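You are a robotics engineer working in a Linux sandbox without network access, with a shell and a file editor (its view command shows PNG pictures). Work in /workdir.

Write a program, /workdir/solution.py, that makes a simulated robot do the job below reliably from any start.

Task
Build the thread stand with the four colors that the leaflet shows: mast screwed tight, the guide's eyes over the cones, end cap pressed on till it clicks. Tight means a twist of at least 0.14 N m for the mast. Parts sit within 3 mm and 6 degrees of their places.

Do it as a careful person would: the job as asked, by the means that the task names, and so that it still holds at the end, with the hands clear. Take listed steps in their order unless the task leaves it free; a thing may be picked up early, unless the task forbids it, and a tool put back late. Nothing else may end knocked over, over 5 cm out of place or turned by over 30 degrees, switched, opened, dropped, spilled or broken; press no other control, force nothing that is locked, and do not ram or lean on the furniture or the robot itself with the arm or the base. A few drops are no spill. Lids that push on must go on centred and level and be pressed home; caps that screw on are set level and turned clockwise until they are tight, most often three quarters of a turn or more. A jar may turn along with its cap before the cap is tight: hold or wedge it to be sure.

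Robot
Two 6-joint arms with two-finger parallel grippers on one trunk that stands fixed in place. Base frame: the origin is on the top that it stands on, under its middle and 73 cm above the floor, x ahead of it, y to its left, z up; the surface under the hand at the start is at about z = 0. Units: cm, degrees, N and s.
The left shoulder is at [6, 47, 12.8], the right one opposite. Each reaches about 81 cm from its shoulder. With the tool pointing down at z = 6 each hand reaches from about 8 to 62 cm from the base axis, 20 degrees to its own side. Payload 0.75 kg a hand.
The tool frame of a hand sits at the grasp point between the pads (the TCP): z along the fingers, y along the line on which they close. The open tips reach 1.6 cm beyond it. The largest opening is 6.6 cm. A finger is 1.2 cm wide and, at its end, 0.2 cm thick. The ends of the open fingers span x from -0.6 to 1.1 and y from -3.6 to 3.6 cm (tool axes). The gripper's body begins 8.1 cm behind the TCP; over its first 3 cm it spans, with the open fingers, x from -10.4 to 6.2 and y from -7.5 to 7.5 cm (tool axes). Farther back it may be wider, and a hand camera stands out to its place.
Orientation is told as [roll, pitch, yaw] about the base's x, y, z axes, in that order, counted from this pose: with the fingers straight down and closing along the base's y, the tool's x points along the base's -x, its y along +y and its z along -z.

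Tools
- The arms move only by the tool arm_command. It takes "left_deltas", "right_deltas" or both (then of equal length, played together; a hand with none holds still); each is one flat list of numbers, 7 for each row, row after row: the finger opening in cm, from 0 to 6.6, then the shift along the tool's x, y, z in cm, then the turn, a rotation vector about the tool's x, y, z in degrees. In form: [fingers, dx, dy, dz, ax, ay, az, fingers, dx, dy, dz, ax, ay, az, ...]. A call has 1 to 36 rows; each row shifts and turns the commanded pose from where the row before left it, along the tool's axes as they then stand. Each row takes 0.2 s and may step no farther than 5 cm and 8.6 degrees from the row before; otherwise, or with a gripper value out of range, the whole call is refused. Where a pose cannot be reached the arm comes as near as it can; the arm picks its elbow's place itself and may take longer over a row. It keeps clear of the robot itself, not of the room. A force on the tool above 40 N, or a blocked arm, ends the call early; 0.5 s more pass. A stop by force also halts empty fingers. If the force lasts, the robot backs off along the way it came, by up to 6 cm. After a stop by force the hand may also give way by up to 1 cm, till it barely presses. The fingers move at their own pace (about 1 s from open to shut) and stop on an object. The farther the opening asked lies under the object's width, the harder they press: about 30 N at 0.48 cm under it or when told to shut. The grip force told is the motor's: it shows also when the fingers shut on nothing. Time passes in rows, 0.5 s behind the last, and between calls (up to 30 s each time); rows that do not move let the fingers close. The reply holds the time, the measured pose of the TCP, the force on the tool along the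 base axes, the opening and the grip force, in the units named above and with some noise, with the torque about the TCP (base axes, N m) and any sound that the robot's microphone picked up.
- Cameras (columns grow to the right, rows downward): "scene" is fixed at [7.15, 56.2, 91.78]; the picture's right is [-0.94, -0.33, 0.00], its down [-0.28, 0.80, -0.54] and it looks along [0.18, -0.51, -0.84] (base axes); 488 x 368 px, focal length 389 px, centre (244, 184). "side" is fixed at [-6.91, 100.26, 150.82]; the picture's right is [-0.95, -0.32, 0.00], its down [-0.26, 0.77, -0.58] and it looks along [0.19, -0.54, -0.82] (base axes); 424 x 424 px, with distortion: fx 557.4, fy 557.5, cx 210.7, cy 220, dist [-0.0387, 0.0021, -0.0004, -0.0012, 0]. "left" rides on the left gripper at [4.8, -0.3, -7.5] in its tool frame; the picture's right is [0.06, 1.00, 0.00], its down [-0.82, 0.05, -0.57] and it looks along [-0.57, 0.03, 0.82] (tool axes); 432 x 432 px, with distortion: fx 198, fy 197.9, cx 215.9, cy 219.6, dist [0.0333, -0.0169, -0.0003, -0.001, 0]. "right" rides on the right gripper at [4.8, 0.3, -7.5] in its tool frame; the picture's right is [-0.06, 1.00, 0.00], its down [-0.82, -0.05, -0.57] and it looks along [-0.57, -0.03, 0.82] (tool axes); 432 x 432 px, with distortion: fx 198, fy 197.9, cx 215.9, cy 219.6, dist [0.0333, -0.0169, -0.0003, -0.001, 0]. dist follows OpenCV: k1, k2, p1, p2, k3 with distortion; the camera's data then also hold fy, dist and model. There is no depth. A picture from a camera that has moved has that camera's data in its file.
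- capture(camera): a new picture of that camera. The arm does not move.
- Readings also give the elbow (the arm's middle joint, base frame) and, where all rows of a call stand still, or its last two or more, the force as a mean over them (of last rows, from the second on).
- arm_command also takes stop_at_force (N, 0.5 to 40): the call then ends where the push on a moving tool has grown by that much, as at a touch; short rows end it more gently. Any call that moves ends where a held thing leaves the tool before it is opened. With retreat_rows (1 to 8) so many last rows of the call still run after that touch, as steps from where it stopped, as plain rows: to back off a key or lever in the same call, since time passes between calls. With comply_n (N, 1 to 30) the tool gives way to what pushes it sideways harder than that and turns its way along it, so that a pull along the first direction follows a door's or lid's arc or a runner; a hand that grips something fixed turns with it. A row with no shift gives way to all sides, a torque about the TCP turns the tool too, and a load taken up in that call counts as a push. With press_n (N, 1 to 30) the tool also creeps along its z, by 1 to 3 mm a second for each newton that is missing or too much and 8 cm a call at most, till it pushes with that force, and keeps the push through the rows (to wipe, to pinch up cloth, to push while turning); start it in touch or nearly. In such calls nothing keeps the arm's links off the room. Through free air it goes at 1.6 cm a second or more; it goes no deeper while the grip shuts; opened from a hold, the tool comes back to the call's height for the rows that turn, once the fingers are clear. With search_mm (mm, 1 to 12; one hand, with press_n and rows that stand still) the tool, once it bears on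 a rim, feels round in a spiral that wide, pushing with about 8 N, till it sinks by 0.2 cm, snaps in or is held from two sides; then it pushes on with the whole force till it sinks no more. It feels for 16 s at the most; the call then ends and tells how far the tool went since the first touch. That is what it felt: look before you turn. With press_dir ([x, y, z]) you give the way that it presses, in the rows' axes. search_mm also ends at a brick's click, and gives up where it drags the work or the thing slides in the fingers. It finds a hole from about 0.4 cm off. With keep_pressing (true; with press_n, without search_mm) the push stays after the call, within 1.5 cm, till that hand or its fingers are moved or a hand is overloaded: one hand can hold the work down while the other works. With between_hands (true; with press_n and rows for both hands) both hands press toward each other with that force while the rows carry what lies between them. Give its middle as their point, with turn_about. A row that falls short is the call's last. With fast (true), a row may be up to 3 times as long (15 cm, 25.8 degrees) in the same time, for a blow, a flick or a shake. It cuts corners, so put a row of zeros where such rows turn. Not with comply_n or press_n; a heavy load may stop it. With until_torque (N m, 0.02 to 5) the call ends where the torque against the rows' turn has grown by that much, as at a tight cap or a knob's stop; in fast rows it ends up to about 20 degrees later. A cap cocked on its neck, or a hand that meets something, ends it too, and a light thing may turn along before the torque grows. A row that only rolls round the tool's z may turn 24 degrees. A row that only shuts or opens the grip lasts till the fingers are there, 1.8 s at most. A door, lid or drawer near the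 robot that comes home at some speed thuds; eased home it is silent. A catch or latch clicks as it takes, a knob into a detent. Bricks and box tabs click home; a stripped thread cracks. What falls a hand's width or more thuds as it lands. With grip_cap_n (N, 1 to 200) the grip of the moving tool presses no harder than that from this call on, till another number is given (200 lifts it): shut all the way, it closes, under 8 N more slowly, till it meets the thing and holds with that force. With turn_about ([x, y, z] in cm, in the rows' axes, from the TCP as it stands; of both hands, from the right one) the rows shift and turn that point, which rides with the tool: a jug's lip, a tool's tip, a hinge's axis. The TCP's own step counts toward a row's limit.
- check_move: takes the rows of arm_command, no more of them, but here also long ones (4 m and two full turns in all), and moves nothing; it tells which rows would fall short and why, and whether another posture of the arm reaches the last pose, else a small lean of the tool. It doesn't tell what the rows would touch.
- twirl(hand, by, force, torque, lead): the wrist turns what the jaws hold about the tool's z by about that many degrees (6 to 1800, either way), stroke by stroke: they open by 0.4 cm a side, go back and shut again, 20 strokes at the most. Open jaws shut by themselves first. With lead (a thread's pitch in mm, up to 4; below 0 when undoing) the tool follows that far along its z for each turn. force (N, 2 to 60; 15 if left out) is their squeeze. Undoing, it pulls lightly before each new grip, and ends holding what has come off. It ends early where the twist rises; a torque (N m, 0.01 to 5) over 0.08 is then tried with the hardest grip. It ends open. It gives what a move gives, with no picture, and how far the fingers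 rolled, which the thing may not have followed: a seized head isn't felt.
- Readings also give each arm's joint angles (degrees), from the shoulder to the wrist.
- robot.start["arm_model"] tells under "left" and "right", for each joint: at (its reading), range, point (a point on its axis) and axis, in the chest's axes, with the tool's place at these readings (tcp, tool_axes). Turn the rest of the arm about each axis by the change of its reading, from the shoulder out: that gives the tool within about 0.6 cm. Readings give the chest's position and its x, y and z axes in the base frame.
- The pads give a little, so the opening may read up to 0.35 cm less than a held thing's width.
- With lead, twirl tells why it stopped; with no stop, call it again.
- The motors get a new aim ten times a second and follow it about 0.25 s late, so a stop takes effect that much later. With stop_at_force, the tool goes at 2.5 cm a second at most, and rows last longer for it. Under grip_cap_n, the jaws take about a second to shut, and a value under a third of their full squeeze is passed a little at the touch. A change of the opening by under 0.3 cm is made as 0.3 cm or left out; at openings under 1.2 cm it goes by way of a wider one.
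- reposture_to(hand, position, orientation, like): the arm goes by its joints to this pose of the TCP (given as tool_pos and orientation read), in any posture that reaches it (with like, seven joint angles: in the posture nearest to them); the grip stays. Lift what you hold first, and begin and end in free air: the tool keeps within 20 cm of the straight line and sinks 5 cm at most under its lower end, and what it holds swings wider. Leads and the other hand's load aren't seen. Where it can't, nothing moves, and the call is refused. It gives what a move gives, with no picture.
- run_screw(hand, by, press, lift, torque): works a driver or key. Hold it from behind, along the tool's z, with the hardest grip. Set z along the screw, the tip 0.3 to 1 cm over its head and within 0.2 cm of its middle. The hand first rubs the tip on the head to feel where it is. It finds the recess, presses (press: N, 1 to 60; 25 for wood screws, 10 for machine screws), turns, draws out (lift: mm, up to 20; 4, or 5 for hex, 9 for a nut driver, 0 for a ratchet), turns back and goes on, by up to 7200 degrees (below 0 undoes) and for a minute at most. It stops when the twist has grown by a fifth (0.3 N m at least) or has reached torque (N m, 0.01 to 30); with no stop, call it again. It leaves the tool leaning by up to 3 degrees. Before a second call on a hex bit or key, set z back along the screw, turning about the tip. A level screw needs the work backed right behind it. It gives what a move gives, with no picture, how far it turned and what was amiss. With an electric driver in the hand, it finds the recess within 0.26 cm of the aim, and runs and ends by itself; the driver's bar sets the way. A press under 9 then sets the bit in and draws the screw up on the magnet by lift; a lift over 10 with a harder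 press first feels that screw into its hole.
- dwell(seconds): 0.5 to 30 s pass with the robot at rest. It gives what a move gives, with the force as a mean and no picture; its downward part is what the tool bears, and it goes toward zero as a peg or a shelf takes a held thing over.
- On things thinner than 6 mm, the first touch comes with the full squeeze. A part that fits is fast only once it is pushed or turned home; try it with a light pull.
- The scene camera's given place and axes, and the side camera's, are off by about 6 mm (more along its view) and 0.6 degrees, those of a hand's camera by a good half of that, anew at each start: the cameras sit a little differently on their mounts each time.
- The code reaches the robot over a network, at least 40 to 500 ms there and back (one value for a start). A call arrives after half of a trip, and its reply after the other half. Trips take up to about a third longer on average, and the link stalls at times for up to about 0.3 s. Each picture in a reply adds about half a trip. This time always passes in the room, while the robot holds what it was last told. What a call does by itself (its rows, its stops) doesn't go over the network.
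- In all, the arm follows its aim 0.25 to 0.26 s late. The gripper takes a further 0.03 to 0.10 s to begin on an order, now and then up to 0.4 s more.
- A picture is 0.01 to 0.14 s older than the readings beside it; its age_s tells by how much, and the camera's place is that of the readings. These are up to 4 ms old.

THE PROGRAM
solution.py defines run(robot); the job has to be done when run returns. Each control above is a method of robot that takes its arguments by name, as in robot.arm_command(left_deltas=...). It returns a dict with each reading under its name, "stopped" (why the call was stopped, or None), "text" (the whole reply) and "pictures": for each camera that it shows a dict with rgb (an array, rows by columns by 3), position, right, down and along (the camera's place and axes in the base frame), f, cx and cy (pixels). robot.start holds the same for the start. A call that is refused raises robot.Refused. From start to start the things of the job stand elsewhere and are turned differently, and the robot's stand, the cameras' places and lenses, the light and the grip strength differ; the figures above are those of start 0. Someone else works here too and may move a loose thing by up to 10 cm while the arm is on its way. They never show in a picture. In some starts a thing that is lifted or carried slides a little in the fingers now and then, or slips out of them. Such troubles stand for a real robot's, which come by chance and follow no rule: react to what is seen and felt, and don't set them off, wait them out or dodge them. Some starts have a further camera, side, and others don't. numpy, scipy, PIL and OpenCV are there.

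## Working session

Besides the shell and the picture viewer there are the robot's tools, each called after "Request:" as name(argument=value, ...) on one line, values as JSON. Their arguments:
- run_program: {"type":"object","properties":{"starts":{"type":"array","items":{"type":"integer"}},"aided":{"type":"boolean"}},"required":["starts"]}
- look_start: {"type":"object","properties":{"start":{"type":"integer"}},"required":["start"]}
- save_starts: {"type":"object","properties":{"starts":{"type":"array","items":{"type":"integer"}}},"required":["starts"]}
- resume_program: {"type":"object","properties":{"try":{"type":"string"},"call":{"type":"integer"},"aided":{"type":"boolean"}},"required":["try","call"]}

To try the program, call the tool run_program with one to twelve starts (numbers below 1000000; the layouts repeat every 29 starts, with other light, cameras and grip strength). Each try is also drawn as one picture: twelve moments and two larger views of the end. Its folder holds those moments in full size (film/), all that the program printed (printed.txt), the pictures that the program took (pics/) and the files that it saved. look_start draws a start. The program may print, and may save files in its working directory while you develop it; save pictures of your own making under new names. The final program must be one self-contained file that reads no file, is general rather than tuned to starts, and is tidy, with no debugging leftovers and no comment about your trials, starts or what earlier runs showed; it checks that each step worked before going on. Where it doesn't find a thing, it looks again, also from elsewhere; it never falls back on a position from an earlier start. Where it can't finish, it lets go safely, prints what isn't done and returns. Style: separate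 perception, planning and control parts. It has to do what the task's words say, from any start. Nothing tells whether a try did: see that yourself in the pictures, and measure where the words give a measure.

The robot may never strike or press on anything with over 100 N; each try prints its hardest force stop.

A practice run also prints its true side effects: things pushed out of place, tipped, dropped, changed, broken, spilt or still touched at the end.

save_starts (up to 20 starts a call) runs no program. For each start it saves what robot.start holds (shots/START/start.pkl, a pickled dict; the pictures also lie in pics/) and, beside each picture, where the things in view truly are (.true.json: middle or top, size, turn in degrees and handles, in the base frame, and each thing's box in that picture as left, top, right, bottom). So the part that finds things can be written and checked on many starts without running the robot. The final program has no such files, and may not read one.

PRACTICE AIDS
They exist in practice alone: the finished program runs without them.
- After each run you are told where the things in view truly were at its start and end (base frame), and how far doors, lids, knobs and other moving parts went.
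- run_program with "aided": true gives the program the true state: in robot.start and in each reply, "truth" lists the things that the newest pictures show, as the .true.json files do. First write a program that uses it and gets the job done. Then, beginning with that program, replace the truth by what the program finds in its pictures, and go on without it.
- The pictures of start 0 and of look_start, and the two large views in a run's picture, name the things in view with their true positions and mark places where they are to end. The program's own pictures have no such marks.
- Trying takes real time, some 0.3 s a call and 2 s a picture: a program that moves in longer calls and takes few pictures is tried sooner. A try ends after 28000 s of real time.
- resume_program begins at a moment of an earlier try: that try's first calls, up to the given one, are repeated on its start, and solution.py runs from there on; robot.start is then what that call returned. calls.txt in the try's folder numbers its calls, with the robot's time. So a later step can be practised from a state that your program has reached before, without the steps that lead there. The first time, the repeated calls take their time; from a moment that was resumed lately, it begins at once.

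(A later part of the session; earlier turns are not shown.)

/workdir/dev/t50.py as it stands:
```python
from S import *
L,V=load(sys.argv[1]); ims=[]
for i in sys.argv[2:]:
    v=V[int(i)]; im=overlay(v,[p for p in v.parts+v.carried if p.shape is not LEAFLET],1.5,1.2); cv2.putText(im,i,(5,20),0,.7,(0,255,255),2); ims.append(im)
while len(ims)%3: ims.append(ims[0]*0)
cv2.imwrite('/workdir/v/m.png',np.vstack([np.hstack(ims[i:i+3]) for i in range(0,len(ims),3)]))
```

```bash
cd /workdir/dev && python3 t50.py 029_start0 87 90 91 92 && cd .. && sed -n '/LOWER True \[-0.15/,/TROUBLE/p' runs/029_start0/note.txt | cut -c1-160; python3 - <<'E'
import cv2
im=cv2.imread('/workdir/v/m.png'); import numpy as np
h=648; cv2.imwrite('/workdir/v/m.png',cv2.resize(np.hstack([im[:h],im[h:,:h]]),None,fx=.75,fy=.75,interpolation=cv2.INTER_AREA))
E
```

```text
LOWER True [-0.15  0.16 -0.05] F [ 1.3 -9.9  4.2]
  #356 462.6s  l n2 [14.85, 2.08, 23.1] [1.2, -1.5, -80.1] F[0.5, 1.0, -1.7] T[0.2, -0.02, 0.01] g2.48/30 
  #357 463.9s  l n2 [14.81, 2.06, 23.13] [1.1, -1.6, -80.2] F[-1.0, 2.0, -1.9] T[0.19, -0.04, -0.02] g3.99/0 
  #358 465.8s  l n6 [14.45, 2.03, 29.19] [1.2, -2.2, -81.1] F[-2.2, 10.3, -6.7] T[-0.23, 0.05, -0.01] g3.99/0 
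 refit mast v91 1 p[16.23  2.7   3.86] t1.9/-165 y116.6 moved [-0.41  0.09  0.19] 0.45/25 0.61/38 
 refit base v91 1 p[20.38  3.9   0.66] t5.0/-172 y110.1 moved [-0.06 -0.02 -0.  ] 0.95/84 
SEATED mast p[0.24 0.28 0.22] t3.1/-107 y6.5
SCREW
  #360 468.1s  l n4 [15.37, 2.28, 29.61] [-1.2, -0.7, -71.5] F[-2.3, 10.2, -6.9] T[-0.2, -0.11, 0.03] g4.58/0 
 travelled left [-0.14 -0.07  0.11]
 refit base v92 1 p[20.4   3.86  0.66] t5.0/-172 y110.1 moved [ 0.02 -0.03 -0.  ] 0.96/87 
 refit mast v92 1 p[16.2   2.74  3.91] t1.2/-121 y116.7 moved [-0.05  0.08  0.05] 0.62/37 0.63/38 
  #362 470.3s  l n6 [16.19, 2.41, 23.04] [1.7, -1.5, -76.5] F[2.4, -10.1, 2.8] T[0.11, 0.09, 0.01] g4.58/0 
  #363 475.7s  l n23 [15.84, 2.21, 22.37] [-1.6, 0.2, 82.9] F[0.9, 2.6, -0.7] T[-0.06, 0.02, -0.02] g4.58/0 
  #364 476.6s  l n1 [15.95, 2.39, 23.53] [-2.4, 1.2, 82.9] F[0.5, -1.4, -2.2] T[-0.02, 0.06, -0.03] g4.58/0 
  #365 477.4s  l n1 [16.13, 2.26, 23.02] [-2.6, 0.6, 82.9] F[1.2, -0.5, 2.5] T[0.22, 0.11, 0.02] g4.58/0 
  #366 478.3s  l n1 [16.01, 2.24, 22.81] [-2.2, 0.4, 82.9] F[-0.1, -1.5, 2.1] T[-0.12, -0.11, -0.01] g4.58/0 
 settled 3 [-0.01 -0.07 -0.19]
  #367 481.3s {'grip_cap_n': 12} l n2 [15.98, 2.33, 22.73] [-2.0, 0.1, 82.9] F[-1.2, 5.4, -1.7] T[-0.21, 0.01, -0.04] g0.00/19 
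TROUBLE the fingers did not close on the mast as they should ['outer', 'persist', 'do', 'outer', 'screw']
```

View /workdir/v/m.png

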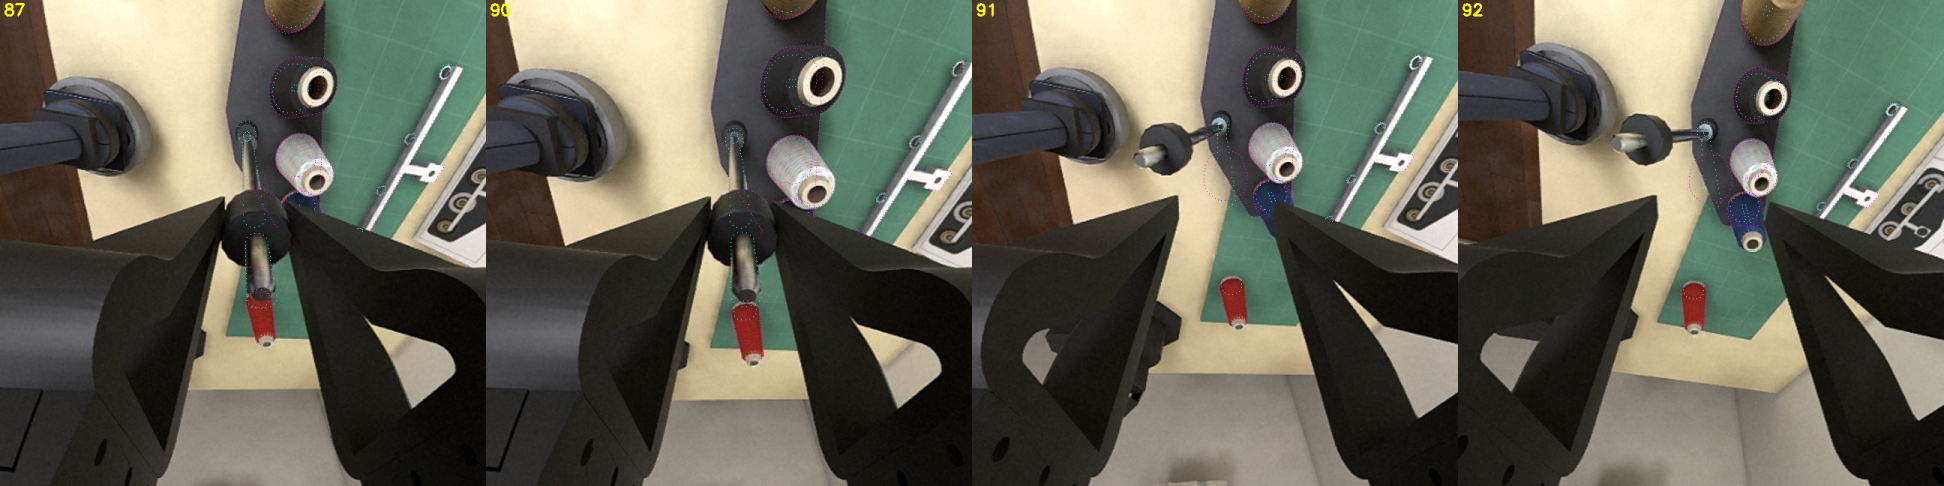

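```bash
cd /workdir && sed -n '/STEP 0/,/STEP 2/p' runs/029_start0/note.txt | grep "FEEL\|AIMED\|LOWER\|SEATED\|load\|refit base" | cut -c1-190 | head -44; grep -h -B1 -A1 "FEEL False" runs/029_start{12,3}/note.txt | grep FEEL | cut -c1-190
```

```text
 load v19 slid [ 0.02  0.11 -0.  ] turned [-0.13 -0.68 -0.06] 0.93/125   g3.78
 load v20 slid [-0.04  0.01  0.05] turned [0.05 0.06 0.2 ] 0.92/124   g3.78
 refit base v20 1 p[20.52  3.92  0.61] t4.7/-177 y109.4 moved [0.05 0.02 0.05] 0.97/32 
FEEL False off [0.02 0.03] h [ 0.13  0.12  0.12  0.14  0.01 -0.01 -0.  ] side [0.18 0.16 0.16 0.06 0.04 0.02 0.12] Fz 1.9
 load v21 slid [ 0.04 -0.    0.03] turned [0.09 0.03 0.17] 0.90/122   g3.78
 refit base v21 1 p[20.52  3.92  0.61] t4.7/-177 y109.4 moved [0. 0. 0.] 0.96/23 0.95/21 FAILED
 load v22 slid [-0.04 -0.    0.02] turned [0.07 0.11 0.31] 0.90/121   g3.78
 refit base v22 1 p[20.52  3.92  0.61] t4.7/-177 y109.4 moved [0. 0. 0.] 0.96/23 0.96/23 FAILED
 load v23 slid [-0.01 -0.02 -0.03] turned [-0.14 -0.01  0.22] 0.93/124   g3.78
 refit base v23 1 p[20.52  3.92  0.61] t4.7/-177 y109.4 moved [0. 0. 0.] 0.92/23 0.91/21 FAILED
 load v24 slid [0.03 0.02 0.01] turned [0.12 0.09 0.21] 0.93/125   g3.78
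 refit base v24 1 p[20.65  3.7   0.61] t4.7/-176 y109.6 moved [ 0.14 -0.22  0.01] 0.89/33 
AIMED [-0.04 -0.04  0.  ]
FEEL False off [0.07 0.03] h [0.85 0.39 0.12 0.12 0.06 0.07] side [0.07 0.1  0.14 0.08 0.08 0.1 ] Fz 5.4
 load v25 slid [-0.01 -0.   -0.02] turned [ 0.02 -0.    0.14] 0.91/122   g3.78
 refit base v25 1 p[20.65  3.7   0.61] t4.7/-176 y109.6 moved [0. 0. 0.] 0.90/18 0.94/17 FAILED
 load v26 slid [ 0.03 -0.02  0.03] turned [0.18 0.02 0.18] 0.90/122   g3.78
 refit base v26 1 p[20.65  3.7   0.61] t4.7/-176 y109.6 moved [0. 0. 0.] 0.95/20 0.89/17 FAILED
 load v27 slid [-0.05 -0.02 -0.04] turned [-0.02  0.01  0.43] 0.93/124   g3.78
 refit base v27 1 p[20.65  3.7   0.61] t4.7/-176 y109.6 moved [0. 0. 0.] 0.91/21 0.95/20 FAILED
 load v28 slid [0.02 0.05 0.02] turned [0.03 0.06 0.17] 0.90/121   g3.78
 refit base v28 1 p[20.67  3.67  0.61] t4.7/-177 y109.6 moved [ 0.02 -0.03  0.  ] 0.85/29 
AIMED [-0.12 -0.08  0.  ]
FEEL False off [-0.02  0.03] h [0.95 0.65 0.34 0.16 0.08 0.08 0.07] side [0.04 0.04 0.07 0.04 0.04 0.03 0.03] Fz 8.5
 load v29 slid [-0.02  0.    0.01] turned [0.14 0.09 0.24] 0.91/123   g3.78
 refit base v29 1 p[20.67  3.67  0.61] t4.7/-177 y109.6 moved [0. 0. 0.] 0.89/17 0.96/24 FAILED
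 load v30 slid [-0.01  0.    0.02] turned [0.   0.04 0.18] 0.90/123   g3.78
 refit base v30 1 p[20.5   3.91  0.64] t4.7/-177 y109.6 moved [-0.16  0.24  0.03] 0.96/25 
AIMED [ 0.12 -0.16  0.  ]
FEEL False off [-0.02  0.08] h [0.77 0.29 0.07 0.05 0.04] side [0.08 0.08 0.08 0.09 0.03] Fz 4.1
 load v31 slid [-0.02 -0.04 -0.08] turned [0.08 0.09 0.17] 0.91/121   g3.78
 refit base v31 1 p[20.5   3.91  0.64] t4.7/-177 y109.6 moved [0. 0. 0.] 0.95/18 0.94/17 FAILED
 load v32 slid [0.04 0.03 0.08] turned [-0.02 -0.03  0.03] 0.93/125   g3.78
 refit base v32 1 p[20.48  3.93  0.67] t4.7/-177 y109.6 moved [-0.03  0.02  0.03] 0.97/29 
AIMED [-0.04  0.2   0.  ]
FEEL False off [-0.11 -0.04] h [ 0.6   0.42 -0.01  0.   -0.02 -0.03 -0.02] side [0.11 0.05 0.12 0.14 0.11 0.06 0.07] Fz 1.5
 load v33 slid [ 0.   -0.01 -0.07] turned [-0.03  0.07 -0.03] 0.91/122   g3.78
 refit base v33 1 p[20.48  3.93  0.67] t4.7/-177 y109.6 moved [0. 0. 0.] 0.95/18 0.95/19 FAILED
 load v34 slid [-0.04  0.02 -0.02] turned [0.08 0.03 0.14] 0.91/121   g3.78
 refit base v34 1 p[20.48  3.92  0.69] t4.7/-177 y109.6 moved [ 0.01 -0.    0.01] 0.96/25 
AIMED [0.16 0.2  0.  ]
FEEL False off [0.03 0.09] h [0.68 0.55 0.34 0.21 0.1  0.06 0.08 0.07] side [0.16 0.05 0.07 0.13 0.12 0.09 0.01 0.15] Fz 10.4
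 load v35 slid [0.01 0.   0.08] turned [0.04 0.26 0.05] 0.91/124   g3.78
 refit base v35 1 p[20.48  3.92  0.69] t4.7/-177 y109.6 moved [0. 0. 0.] 0.96/23 0.96/27 FAILED
FEEL False off [-0.12 -0.11] h [-0.15 -0.08 -0.22 -0.36] side [0.16 0.03 0.07 0.08] Fz -0.3
FEEL False off [-0.09 -0.  ] h [ 0.16  0.13 -0.15 -0.17 -0.19] side [0.16 0.06 0.09 0.04 0.07] Fz 0.7
FEEL False off [0.05 0.03] h [-0.03 -0.04  0.02  0.02 -0.04 -0.01] side [0.16 0.14 0.06 0.2  0.1  0.06] Fz 0.8
```

```bash
cd /workdir && wc -l src/*.py && cat src/00_head.py src/10_geometry.py src/20_models.py
```

```text
    14 src/00_head.py
   165 src/10_geometry.py
   154 src/20_models.py
   370 src/30_camera.py
   164 src/40_fit.py
   187 src/50_find.py
   144 src/55_room.py
   144 src/60_space.py
   257 src/65_plan.py
   168 src/70_control.py
   189 src/80_worker.py
   217 src/85_job.py
    18 src/90_run.py
  2191 total
"""Builds the four-cone thread stand that the leaflet shows."""
import functools
import itertools

import cv2
import numpy as np
from scipy import ndimage
from scipy.sparse.csgraph import dijkstra
from scipy.spatial import ConvexHull
from scipy.spatial.transform import Rotation


class Trouble(Exception):
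    """A step that did not work out."""
# ======================================================================================
# Geometry
# ======================================================================================
UP = np.array([0.0, 0.0, 1.0])
TOOL_DOWN = np.diag([-1.0, 1.0, -1.0])


def unit(v):
    v = np.asarray(v, float)
    return v / np.maximum(np.linalg.norm(v, axis=-1, keepdims=True), 1e-12)


def cross(a, b):
    return a[..., [1, 2, 0]] * b[..., [2, 0, 1]] - a[..., [2, 0, 1]] * b[..., [1, 2, 0]]


def rot(vector):
    """Rotation matrix of a rotation vector in degrees."""
    return cv2.Rodrigues(np.radians(np.asarray(vector, float)))[0]


def rotvec(matrix):
    """Rotation vector, in degrees, of a rotation matrix."""
    return np.degrees(Rotation.from_matrix(matrix).as_rotvec())


def angle_between(a, b):
    return float(np.degrees(np.arctan2(np.linalg.norm(cross(a, b)), np.dot(a, b))))


def angle_about(axis, a, b):
    """The signed angle from a to b, seen along an axis."""
    return float(np.degrees(np.arctan2(axis @ cross(a, b), a @ b - (a @ axis) * (b @ axis))))


def swing(a, b):
    """The smallest rotation that takes direction a to direction b."""
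    axis = cross(unit(a), unit(b))
    if np.linalg.norm(axis) < 1e-9:
        axis = cross(unit(a), unit([0.6, 0.8, 0.1]))
    return rot(unit(axis) * angle_between(a, b))


def heading(v):
    return float(np.degrees(np.arctan2(v[1], v[0])))


def wrap(angle):
    return (angle + 180.0) % 360.0 - 180.0


def flat_distance(a, b):
    return float(np.hypot(a[0] - b[0], a[1] - b[1]))


class Pose:
    """A rigid transform: position p (cm) and axes R (columns)."""

    def __init__(self, p=(0.0, 0.0, 0.0), R=None):
        self.p = np.array(p, float)
        self.R = np.eye(3) if R is None else np.array(R, float)

    def __matmul__(self, other):
        return Pose(self.p + self.R @ other.p, self.R @ other.R)

    def __call__(self, points):
        return np.asarray(points, float) @ self.R.T + self.p

    def inverse(self):
        return Pose(-self.R.T @ self.p, self.R.T)

    def local(self, points):
        return (np.asarray(points, float) - self.p) @ self.R

    def shifted(self, shift):
        return Pose(self.p + shift, self.R)

    def raised(self, height):
        return Pose(self.p + UP * height, self.R)

    def turned(self, vector, about=None):
        """Turned by a rotation vector (base axes) about a point, by default its own."""
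        about = self.p if about is None else about
        turn = rot(vector)
        return Pose(about + turn @ (self.p - about), turn @ self.R)

    def toward(self, other, share):
        return Pose(self.p + share * (other.p - self.p), self.R @ rot(share * rotvec(self.R.T @ other.R)))

    @property
    def axis(self):
        return self.R[:, 2]

    @property
    def tilt(self):
        return angle_between(self.axis, UP)

    @property
    def yaw(self):
        return heading(self.R[:, 0])


def flat_pose(x, y, z, yaw=0.0):
    return Pose((x, y, z), rot(UP * yaw))


def tool_pose(position, yaw, lean=0.0):
    """Fingers down, leaning by `lean` degrees toward the direction `yaw`."""
    return Pose(position, rot(UP * yaw) @ rot([0.0, -lean, 0.0]) @ TOOL_DOWN)


class Chain:
    """Kinematics of one arm in the frame of its readings."""
    JOINTS = [0, 1, 3, 4, 5, 6]

    def __init__(self, start, hand):
        model = start["arm_model"][hand]
        chest = Pose(start["chest position"], np.array(start["chest axes"]).T)
        self.home = np.array(model["at"])[self.JOINTS]
        self.limits = np.array(model["range"])[self.JOINTS]
        self.points = chest(np.array(model["point"])[self.JOINTS])
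        self.axes = unit(np.array(model["axis"])[self.JOINTS] @ chest.R.T)
        u, _, vt = np.linalg.svd(np.array(model["tool_axes"]).T)
        self.tool = chest @ Pose(model["tcp"], u @ vt)
        self.shoulder = self.points[1]
        self.wrist = self.tool.local(self.points[4])

    @staticmethod
    def screws(axes, points, angles):
        """The motion made by turning about each axis in turn, and the axes as it leaves them."""
        R, p = np.eye(3), np.zeros(3)
        new_axes, new_points = np.empty((6, 3)), np.empty((6, 3))
        for j in range(6):
            new_axes[j], new_points[j] = R @ axes[j], R @ points[j] + p
            turn = rot(axes[j] * angles[j])
            p, R = p + R @ (points[j] - turn @ points[j]), R @ turn
        return Pose(p, R), new_axes, new_points

    def forward(self, q):
        motion, axes, points = self.screws(self.axes, self.points, q - self.home)
        return motion @ self.tool, axes, points

    def inverse(self, pose):
        """Joint angles for a tool pose (elbow up, wrist not flipped), or None if it is too far."""
        waist, lift, bend, twist, pitch, roll = self.axes
        upper, fore = self.points[2] - self.shoulder, self.points[4] - self.points[2]
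        goal = pose(self.wrist) - self.shoulder
        cosine = (goal @ goal - upper @ upper - fore @ fore) / (2 * np.sqrt((upper @ upper) * (fore @ fore)))
        if abs(cosine) >= 1:
            return None
        turn = np.zeros(6)
        bent, pitched = angle_about(bend, upper, fore), angle_about(pitch, twist, roll)
        turn[0] = angle_about(waist, upper + fore, goal)
        turn[2] = np.sign(bent) * np.degrees(np.arccos(cosine)) - bent
        turn[1] = angle_about(lift, upper + rot(bend * turn[2]) @ fore, rot(-waist * turn[0]) @ goal)
        rest = (rot(waist * turn[0]) @ rot(lift * turn[1]) @ rot(bend * turn[2])).T @ pose.R @ self.tool.R.T
        turn[4] = np.sign(pitched) * angle_between(twist, rest @ roll) - pitched
        turn[3] = angle_about(twist, rot(pitch * turn[4]) @ roll, rest @ roll)
        turn[5] = angle_about(roll, pitch, (rot(twist * turn[3]) @ rot(pitch * turn[4])).T @ rest @ pitch)
        return wrap(self.home + turn)

    @staticmethod
    def jacobian(axes, points, point):
        """Turn (degrees) and shift (cm) of a point on the tool for a degree of each joint."""
        return np.vstack([axes.T, np.radians(cross(axes, point - points)).T])
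# ======================================================================================
# What the parts and the hands look like (cm, each in its own frame, z up from its foot)
# ======================================================================================
def ring(radius, z, x=0.0, y=0.0, count=40):
    angles = np.arange(count) * 2 * np.pi / count
    return np.stack([x + radius * np.cos(angles), y + radius * np.sin(angles), np.full(count, z)], 1)


def lathe(*profile, x=0.0, y=0.0):
    """Points of a convex body of revolution, from (radius, z) pairs."""
    return np.vstack([ring(radius, z, x, y) for radius, z in profile])


def block(xs, ys, zs):
    return np.array(list(itertools.product(xs, ys, zs)), float)


def surface(pieces):
    """Points spread over convex pieces, under a centimetre apart."""
    points = []
    for piece in pieces:
        for triangle in piece[ConvexHull(piece).simplices]:
            n = int(np.ptp(triangle, axis=0).max() / 0.5) + 1
            a, b = np.triu_indices(n + 1)
            points.append(np.stack([a, b - a, n - b], 1) @ triangle / n)
    points = np.vstack(points)
    return points[np.unique(np.round(points / 0.8), axis=0, return_index=True)[1]]


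class Shape:
    """Convex pieces whose outline shows in some materials, and holes (rim, the way it faces).
    `plain` pieces have no colour of their own, at most telling `rims`; `bulk` only takes up room.
    `rests` are the tilts at which the thing can lie on level ground."""

    def __init__(self, name, pieces, materials=(), holes=(), plain=(), rims=(), bulk=(), rests=(0,), spins=False):
        self.name, self.pieces, self.materials, self.plain = name, list(pieces), tuple(materials), list(plain)
        self.holes, self.rims, self.rests, self.spins = list(holes), list(rims), rests, spins
        self.solids = self.pieces + self.plain + list(bulk)
        self.corners = np.vstack(self.solids)
        self.middle = (self.corners.min(0) + self.corners.max(0)) / 2

    def faces(self):
        return [np.unique(ConvexHull(piece).equations.round(3), axis=0) for piece in self.solids]

    def cloud(self):
        return surface(self.solids)

    def skin(self):
        """Points on the coloured surface."""
        return surface(self.pieces)

    def distances(self, points, coloured=False):
        """For each point, a lower bound of its distance; negative inside."""
        faces = self.faces[:len(self.pieces)] if coloured else self.faces
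        return np.min([(face[:, :3] @ points.T + face[:, 3:]).max(0) for face in faces], axis=0)

    def distance(self, points):
        """The least of these distances, up to 6 cm."""
        near = ((points > self.corners.min(0) - 6) & (points < self.corners.max(0) + 6)).all(1)
        return self.distances(points[near]).min(initial=6.0)


FINGER_SECTIONS = [(1.6, -0.65, 0.65, 0.25), (-1.5, -0.95, 1.2, 1.3), (-4.5, -1.5, 1.9, 2.8), (-8.1, -2.0, 2.4, 4.2)]
FULL_OPENING = 6.6


@functools.lru_cache(maxsize=None)
def finger_shape(opening):
    """The two fingers in the tool's frame."""
    return Shape("fingers", [np.vstack([block((x0, x1), side * (opening / 2 + np.array([0.0, thick])), (z,))
                                        for z, x0, x1, thick in FINGER_SECTIONS]) for side in (-1, 1)])


HAND_BODY = Shape("hand", [block((-3.5, 3.5), (-7.5, 7.5), (-12.5, -8.1)),
                           block((-10.5, 0.0), (-2.8, 2.8), (-14.0, -8.1)),
                           block((0.0, 6.3), (-2.5, 2.5), (-11.0, -7.0)),
                           block((-3.8, 3.8), (-3.8, 3.8), (-23.0, -12.0))])
TRUNK = Shape("trunk", [lathe((6.0, 0.0), (6.0, 4.0)), lathe((4.0, 4.0), (3.0, 13.0), (1.0, 40.0))])

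PLATE_TOP = 1.5
PINS = np.array([(u, -2.55, PLATE_TOP) for u in (-11.25, -3.75, 3.75, 11.25)])
PIN_LENGTH = 6.3
BOSS = np.array([0.0, 3.75, 2.5])
STUD_LENGTH = 1.7
PLATE_CORNERS = [(13.65, -4.55), (13.65, -0.05), (2.73, 4.52)]
PLATE = np.vstack([lathe((1.35, 0.5), (1.35, PLATE_TOP), x=side * x, y=y) for x, y in PLATE_CORNERS for side in (-1, 1)])
BASE = Shape("base", [PLATE, lathe((1.3, PLATE_TOP), (1.3, BOSS[2]), y=BOSS[1])], ("slate", "black"),
             plain=[lathe((0.29, PLATE_TOP), (0.29, PLATE_TOP + PIN_LENGTH), x=x, y=y) for x, y, _ in PINS]
             + [lathe((0.4, BOSS[2]), (0.4, BOSS[2] + STUD_LENGTH), y=BOSS[1])],
             bulk=[block((-12, 12), (-4, 0), (0, 0.5))])

HOLDER_FLANGE = 0.4
HOLDER = Shape("cone holder", [lathe((2.64, 0.0), (2.64, HOLDER_FLANGE)),
                               lathe((2.05, HOLDER_FLANGE), (1.63, 3.55), (1.37, 4.1))],
               ("yellow",), [(ring(0.32, 4.1), UP), (ring(0.32, 0.0), -UP)], rests=(0, 108, 180), spins=True)

THREAD_COLOURS = ("blue", "white", "black", "beige", "red")
CONES = {colour: Shape(colour + " cone", [lathe((2.8, 1.03), (1.86, 9.8))], (colour,), [(ring(0.69, 11.0), UP)],
                       plain=[lathe((2.3, 0.0), (2.2, 1.03)), lathe((1.31, 9.8), (1.19, 11.0))],
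                       rests=(0, 96), spins=True) for colour in THREAD_COLOURS}

COLLAR = (18.25, 19.95)
MAST_LENGTH = 22.5
MAST_STARTED, MAST_SEATED = 0.84, 0.3  # its foot over the boss, at the thread's start and end
MAST = Shape("mast", [lathe((1.25, COLLAR[0]), (1.25, COLLAR[1]))], ("black", "slate"),
             plain=[lathe((0.9, 0.0), (0.9, 1.9)), lathe((0.45, 1.9), (0.45, COLLAR[0])),
                    lathe((0.4, COLLAR[1]), (0.4, MAST_LENGTH))], rims=[(ring(0.9, 1.9), UP)], spins=True)
PEG_BLOCK_TOP = 1.6
PEG_BLOCK = Shape("peg block", [block((-3.0, 3.0), (-3.0, 3.0), (PEG_BLOCK_TOP - 0.01, PEG_BLOCK_TOP))], ("beige",),
                  bulk=[block((-3.0, 3.0), (-3.0, 3.0), (0.0, PEG_BLOCK_TOP))])

HUB_HEIGHT = 1.4
GUIDE = Shape("thread guide",
              [block((-1.3, 1.3), (-1.3, 1.3), (0.0, HUB_HEIGHT)), block((-0.6, 0.6), (-4.9, 0.0), (0.1, 1.3)),
               np.vstack([block((-11.95, 11.95), (-5.4, -4.4), (0.1, 1.3)), block((-11.95, 11.95), (-5.3, -4.5), (0.0, 1.4))])],
              ("white", "slate"), [(ring(0.46, HUB_HEIGHT), UP)],
              plain=[lathe((0.7, 1.1), (0.7, 1.3), x=x, y=y - BOSS[1]) for x, y, _ in PINS])

CAP_HEIGHT = 2.0
CAP = Shape("end cap", [lathe((1.1, 0.0), (1.1, 1.65), (0.75, 1.86), (0.2, CAP_HEIGHT))], ("black", "slate"),
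            rests=(0, 90, 180), spins=True)


def on_leaflet(spots, lift=0.0):
    """Points of the leaning sheet, from (right, up) places on it."""
    right, up = np.moveaxis(np.asarray(spots, float), -1, 0)
    return np.stack([0.5 * up - lift, -right, 0.866 * up], -1)


# The leaflet is known by its two dark drawings of the base. Each cone is drawn in its step and
# in the finished stand, in the order of PINS; bare paper lies beside each drawing.
LEAFLET_PLATES = [[(1.33, 1.85), (1.33, 5.6), (8.3, 8.53), (11.78, 8.53), (18.7, 5.6), (18.7, 1.85)],
                  [(-19.63, 22.0), (-18.9, 23.1), (-13.85, 23.15), (-10.66, 21.83), (-10.66, 21.1), (-11.3, 20.46)]]
LEAFLET = Shape("leaflet", [np.vstack([on_leaflet(plate), on_leaflet(plate, 0.02)]) for plate in LEAFLET_PLATES],
                ("black", "slate"),
                bulk=[np.vstack([block((0.0, 19.8), (-21, 21), (0.0,)), on_leaflet([(-21, 30.6), (21, 30.6)])])])
LEAFLET_CONES = [[(1.99, 24.05), (-12.87, 4.7)], [(3.97, 23.76), (-11.05, 4.4)],
                 [(16.12, 24.05), (-9.24, 4.07)], [(18.2, 23.65), (-7.48, 3.8)]]
LEAFLET_PAPER = [[(6.5, 24.0), (-15.0, 5.0)], [(6.5, 24.0), (-11.5, 7.2)],
                 [(13.0, 25.8), (-7.5, 7.0)], [(13.0, 25.8), (-5.0, 4.5)]]


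class Part:
    """A thing in the room: its shape, where it is believed to be and, once fitted, its seat on the base."""

    def __init__(self, shape, pose):
        self.shape, self.pose, self.seat, self.doubted = shape, pose, None, False

    @property
    def middle(self):
        return self.pose(self.shape.middle)
```

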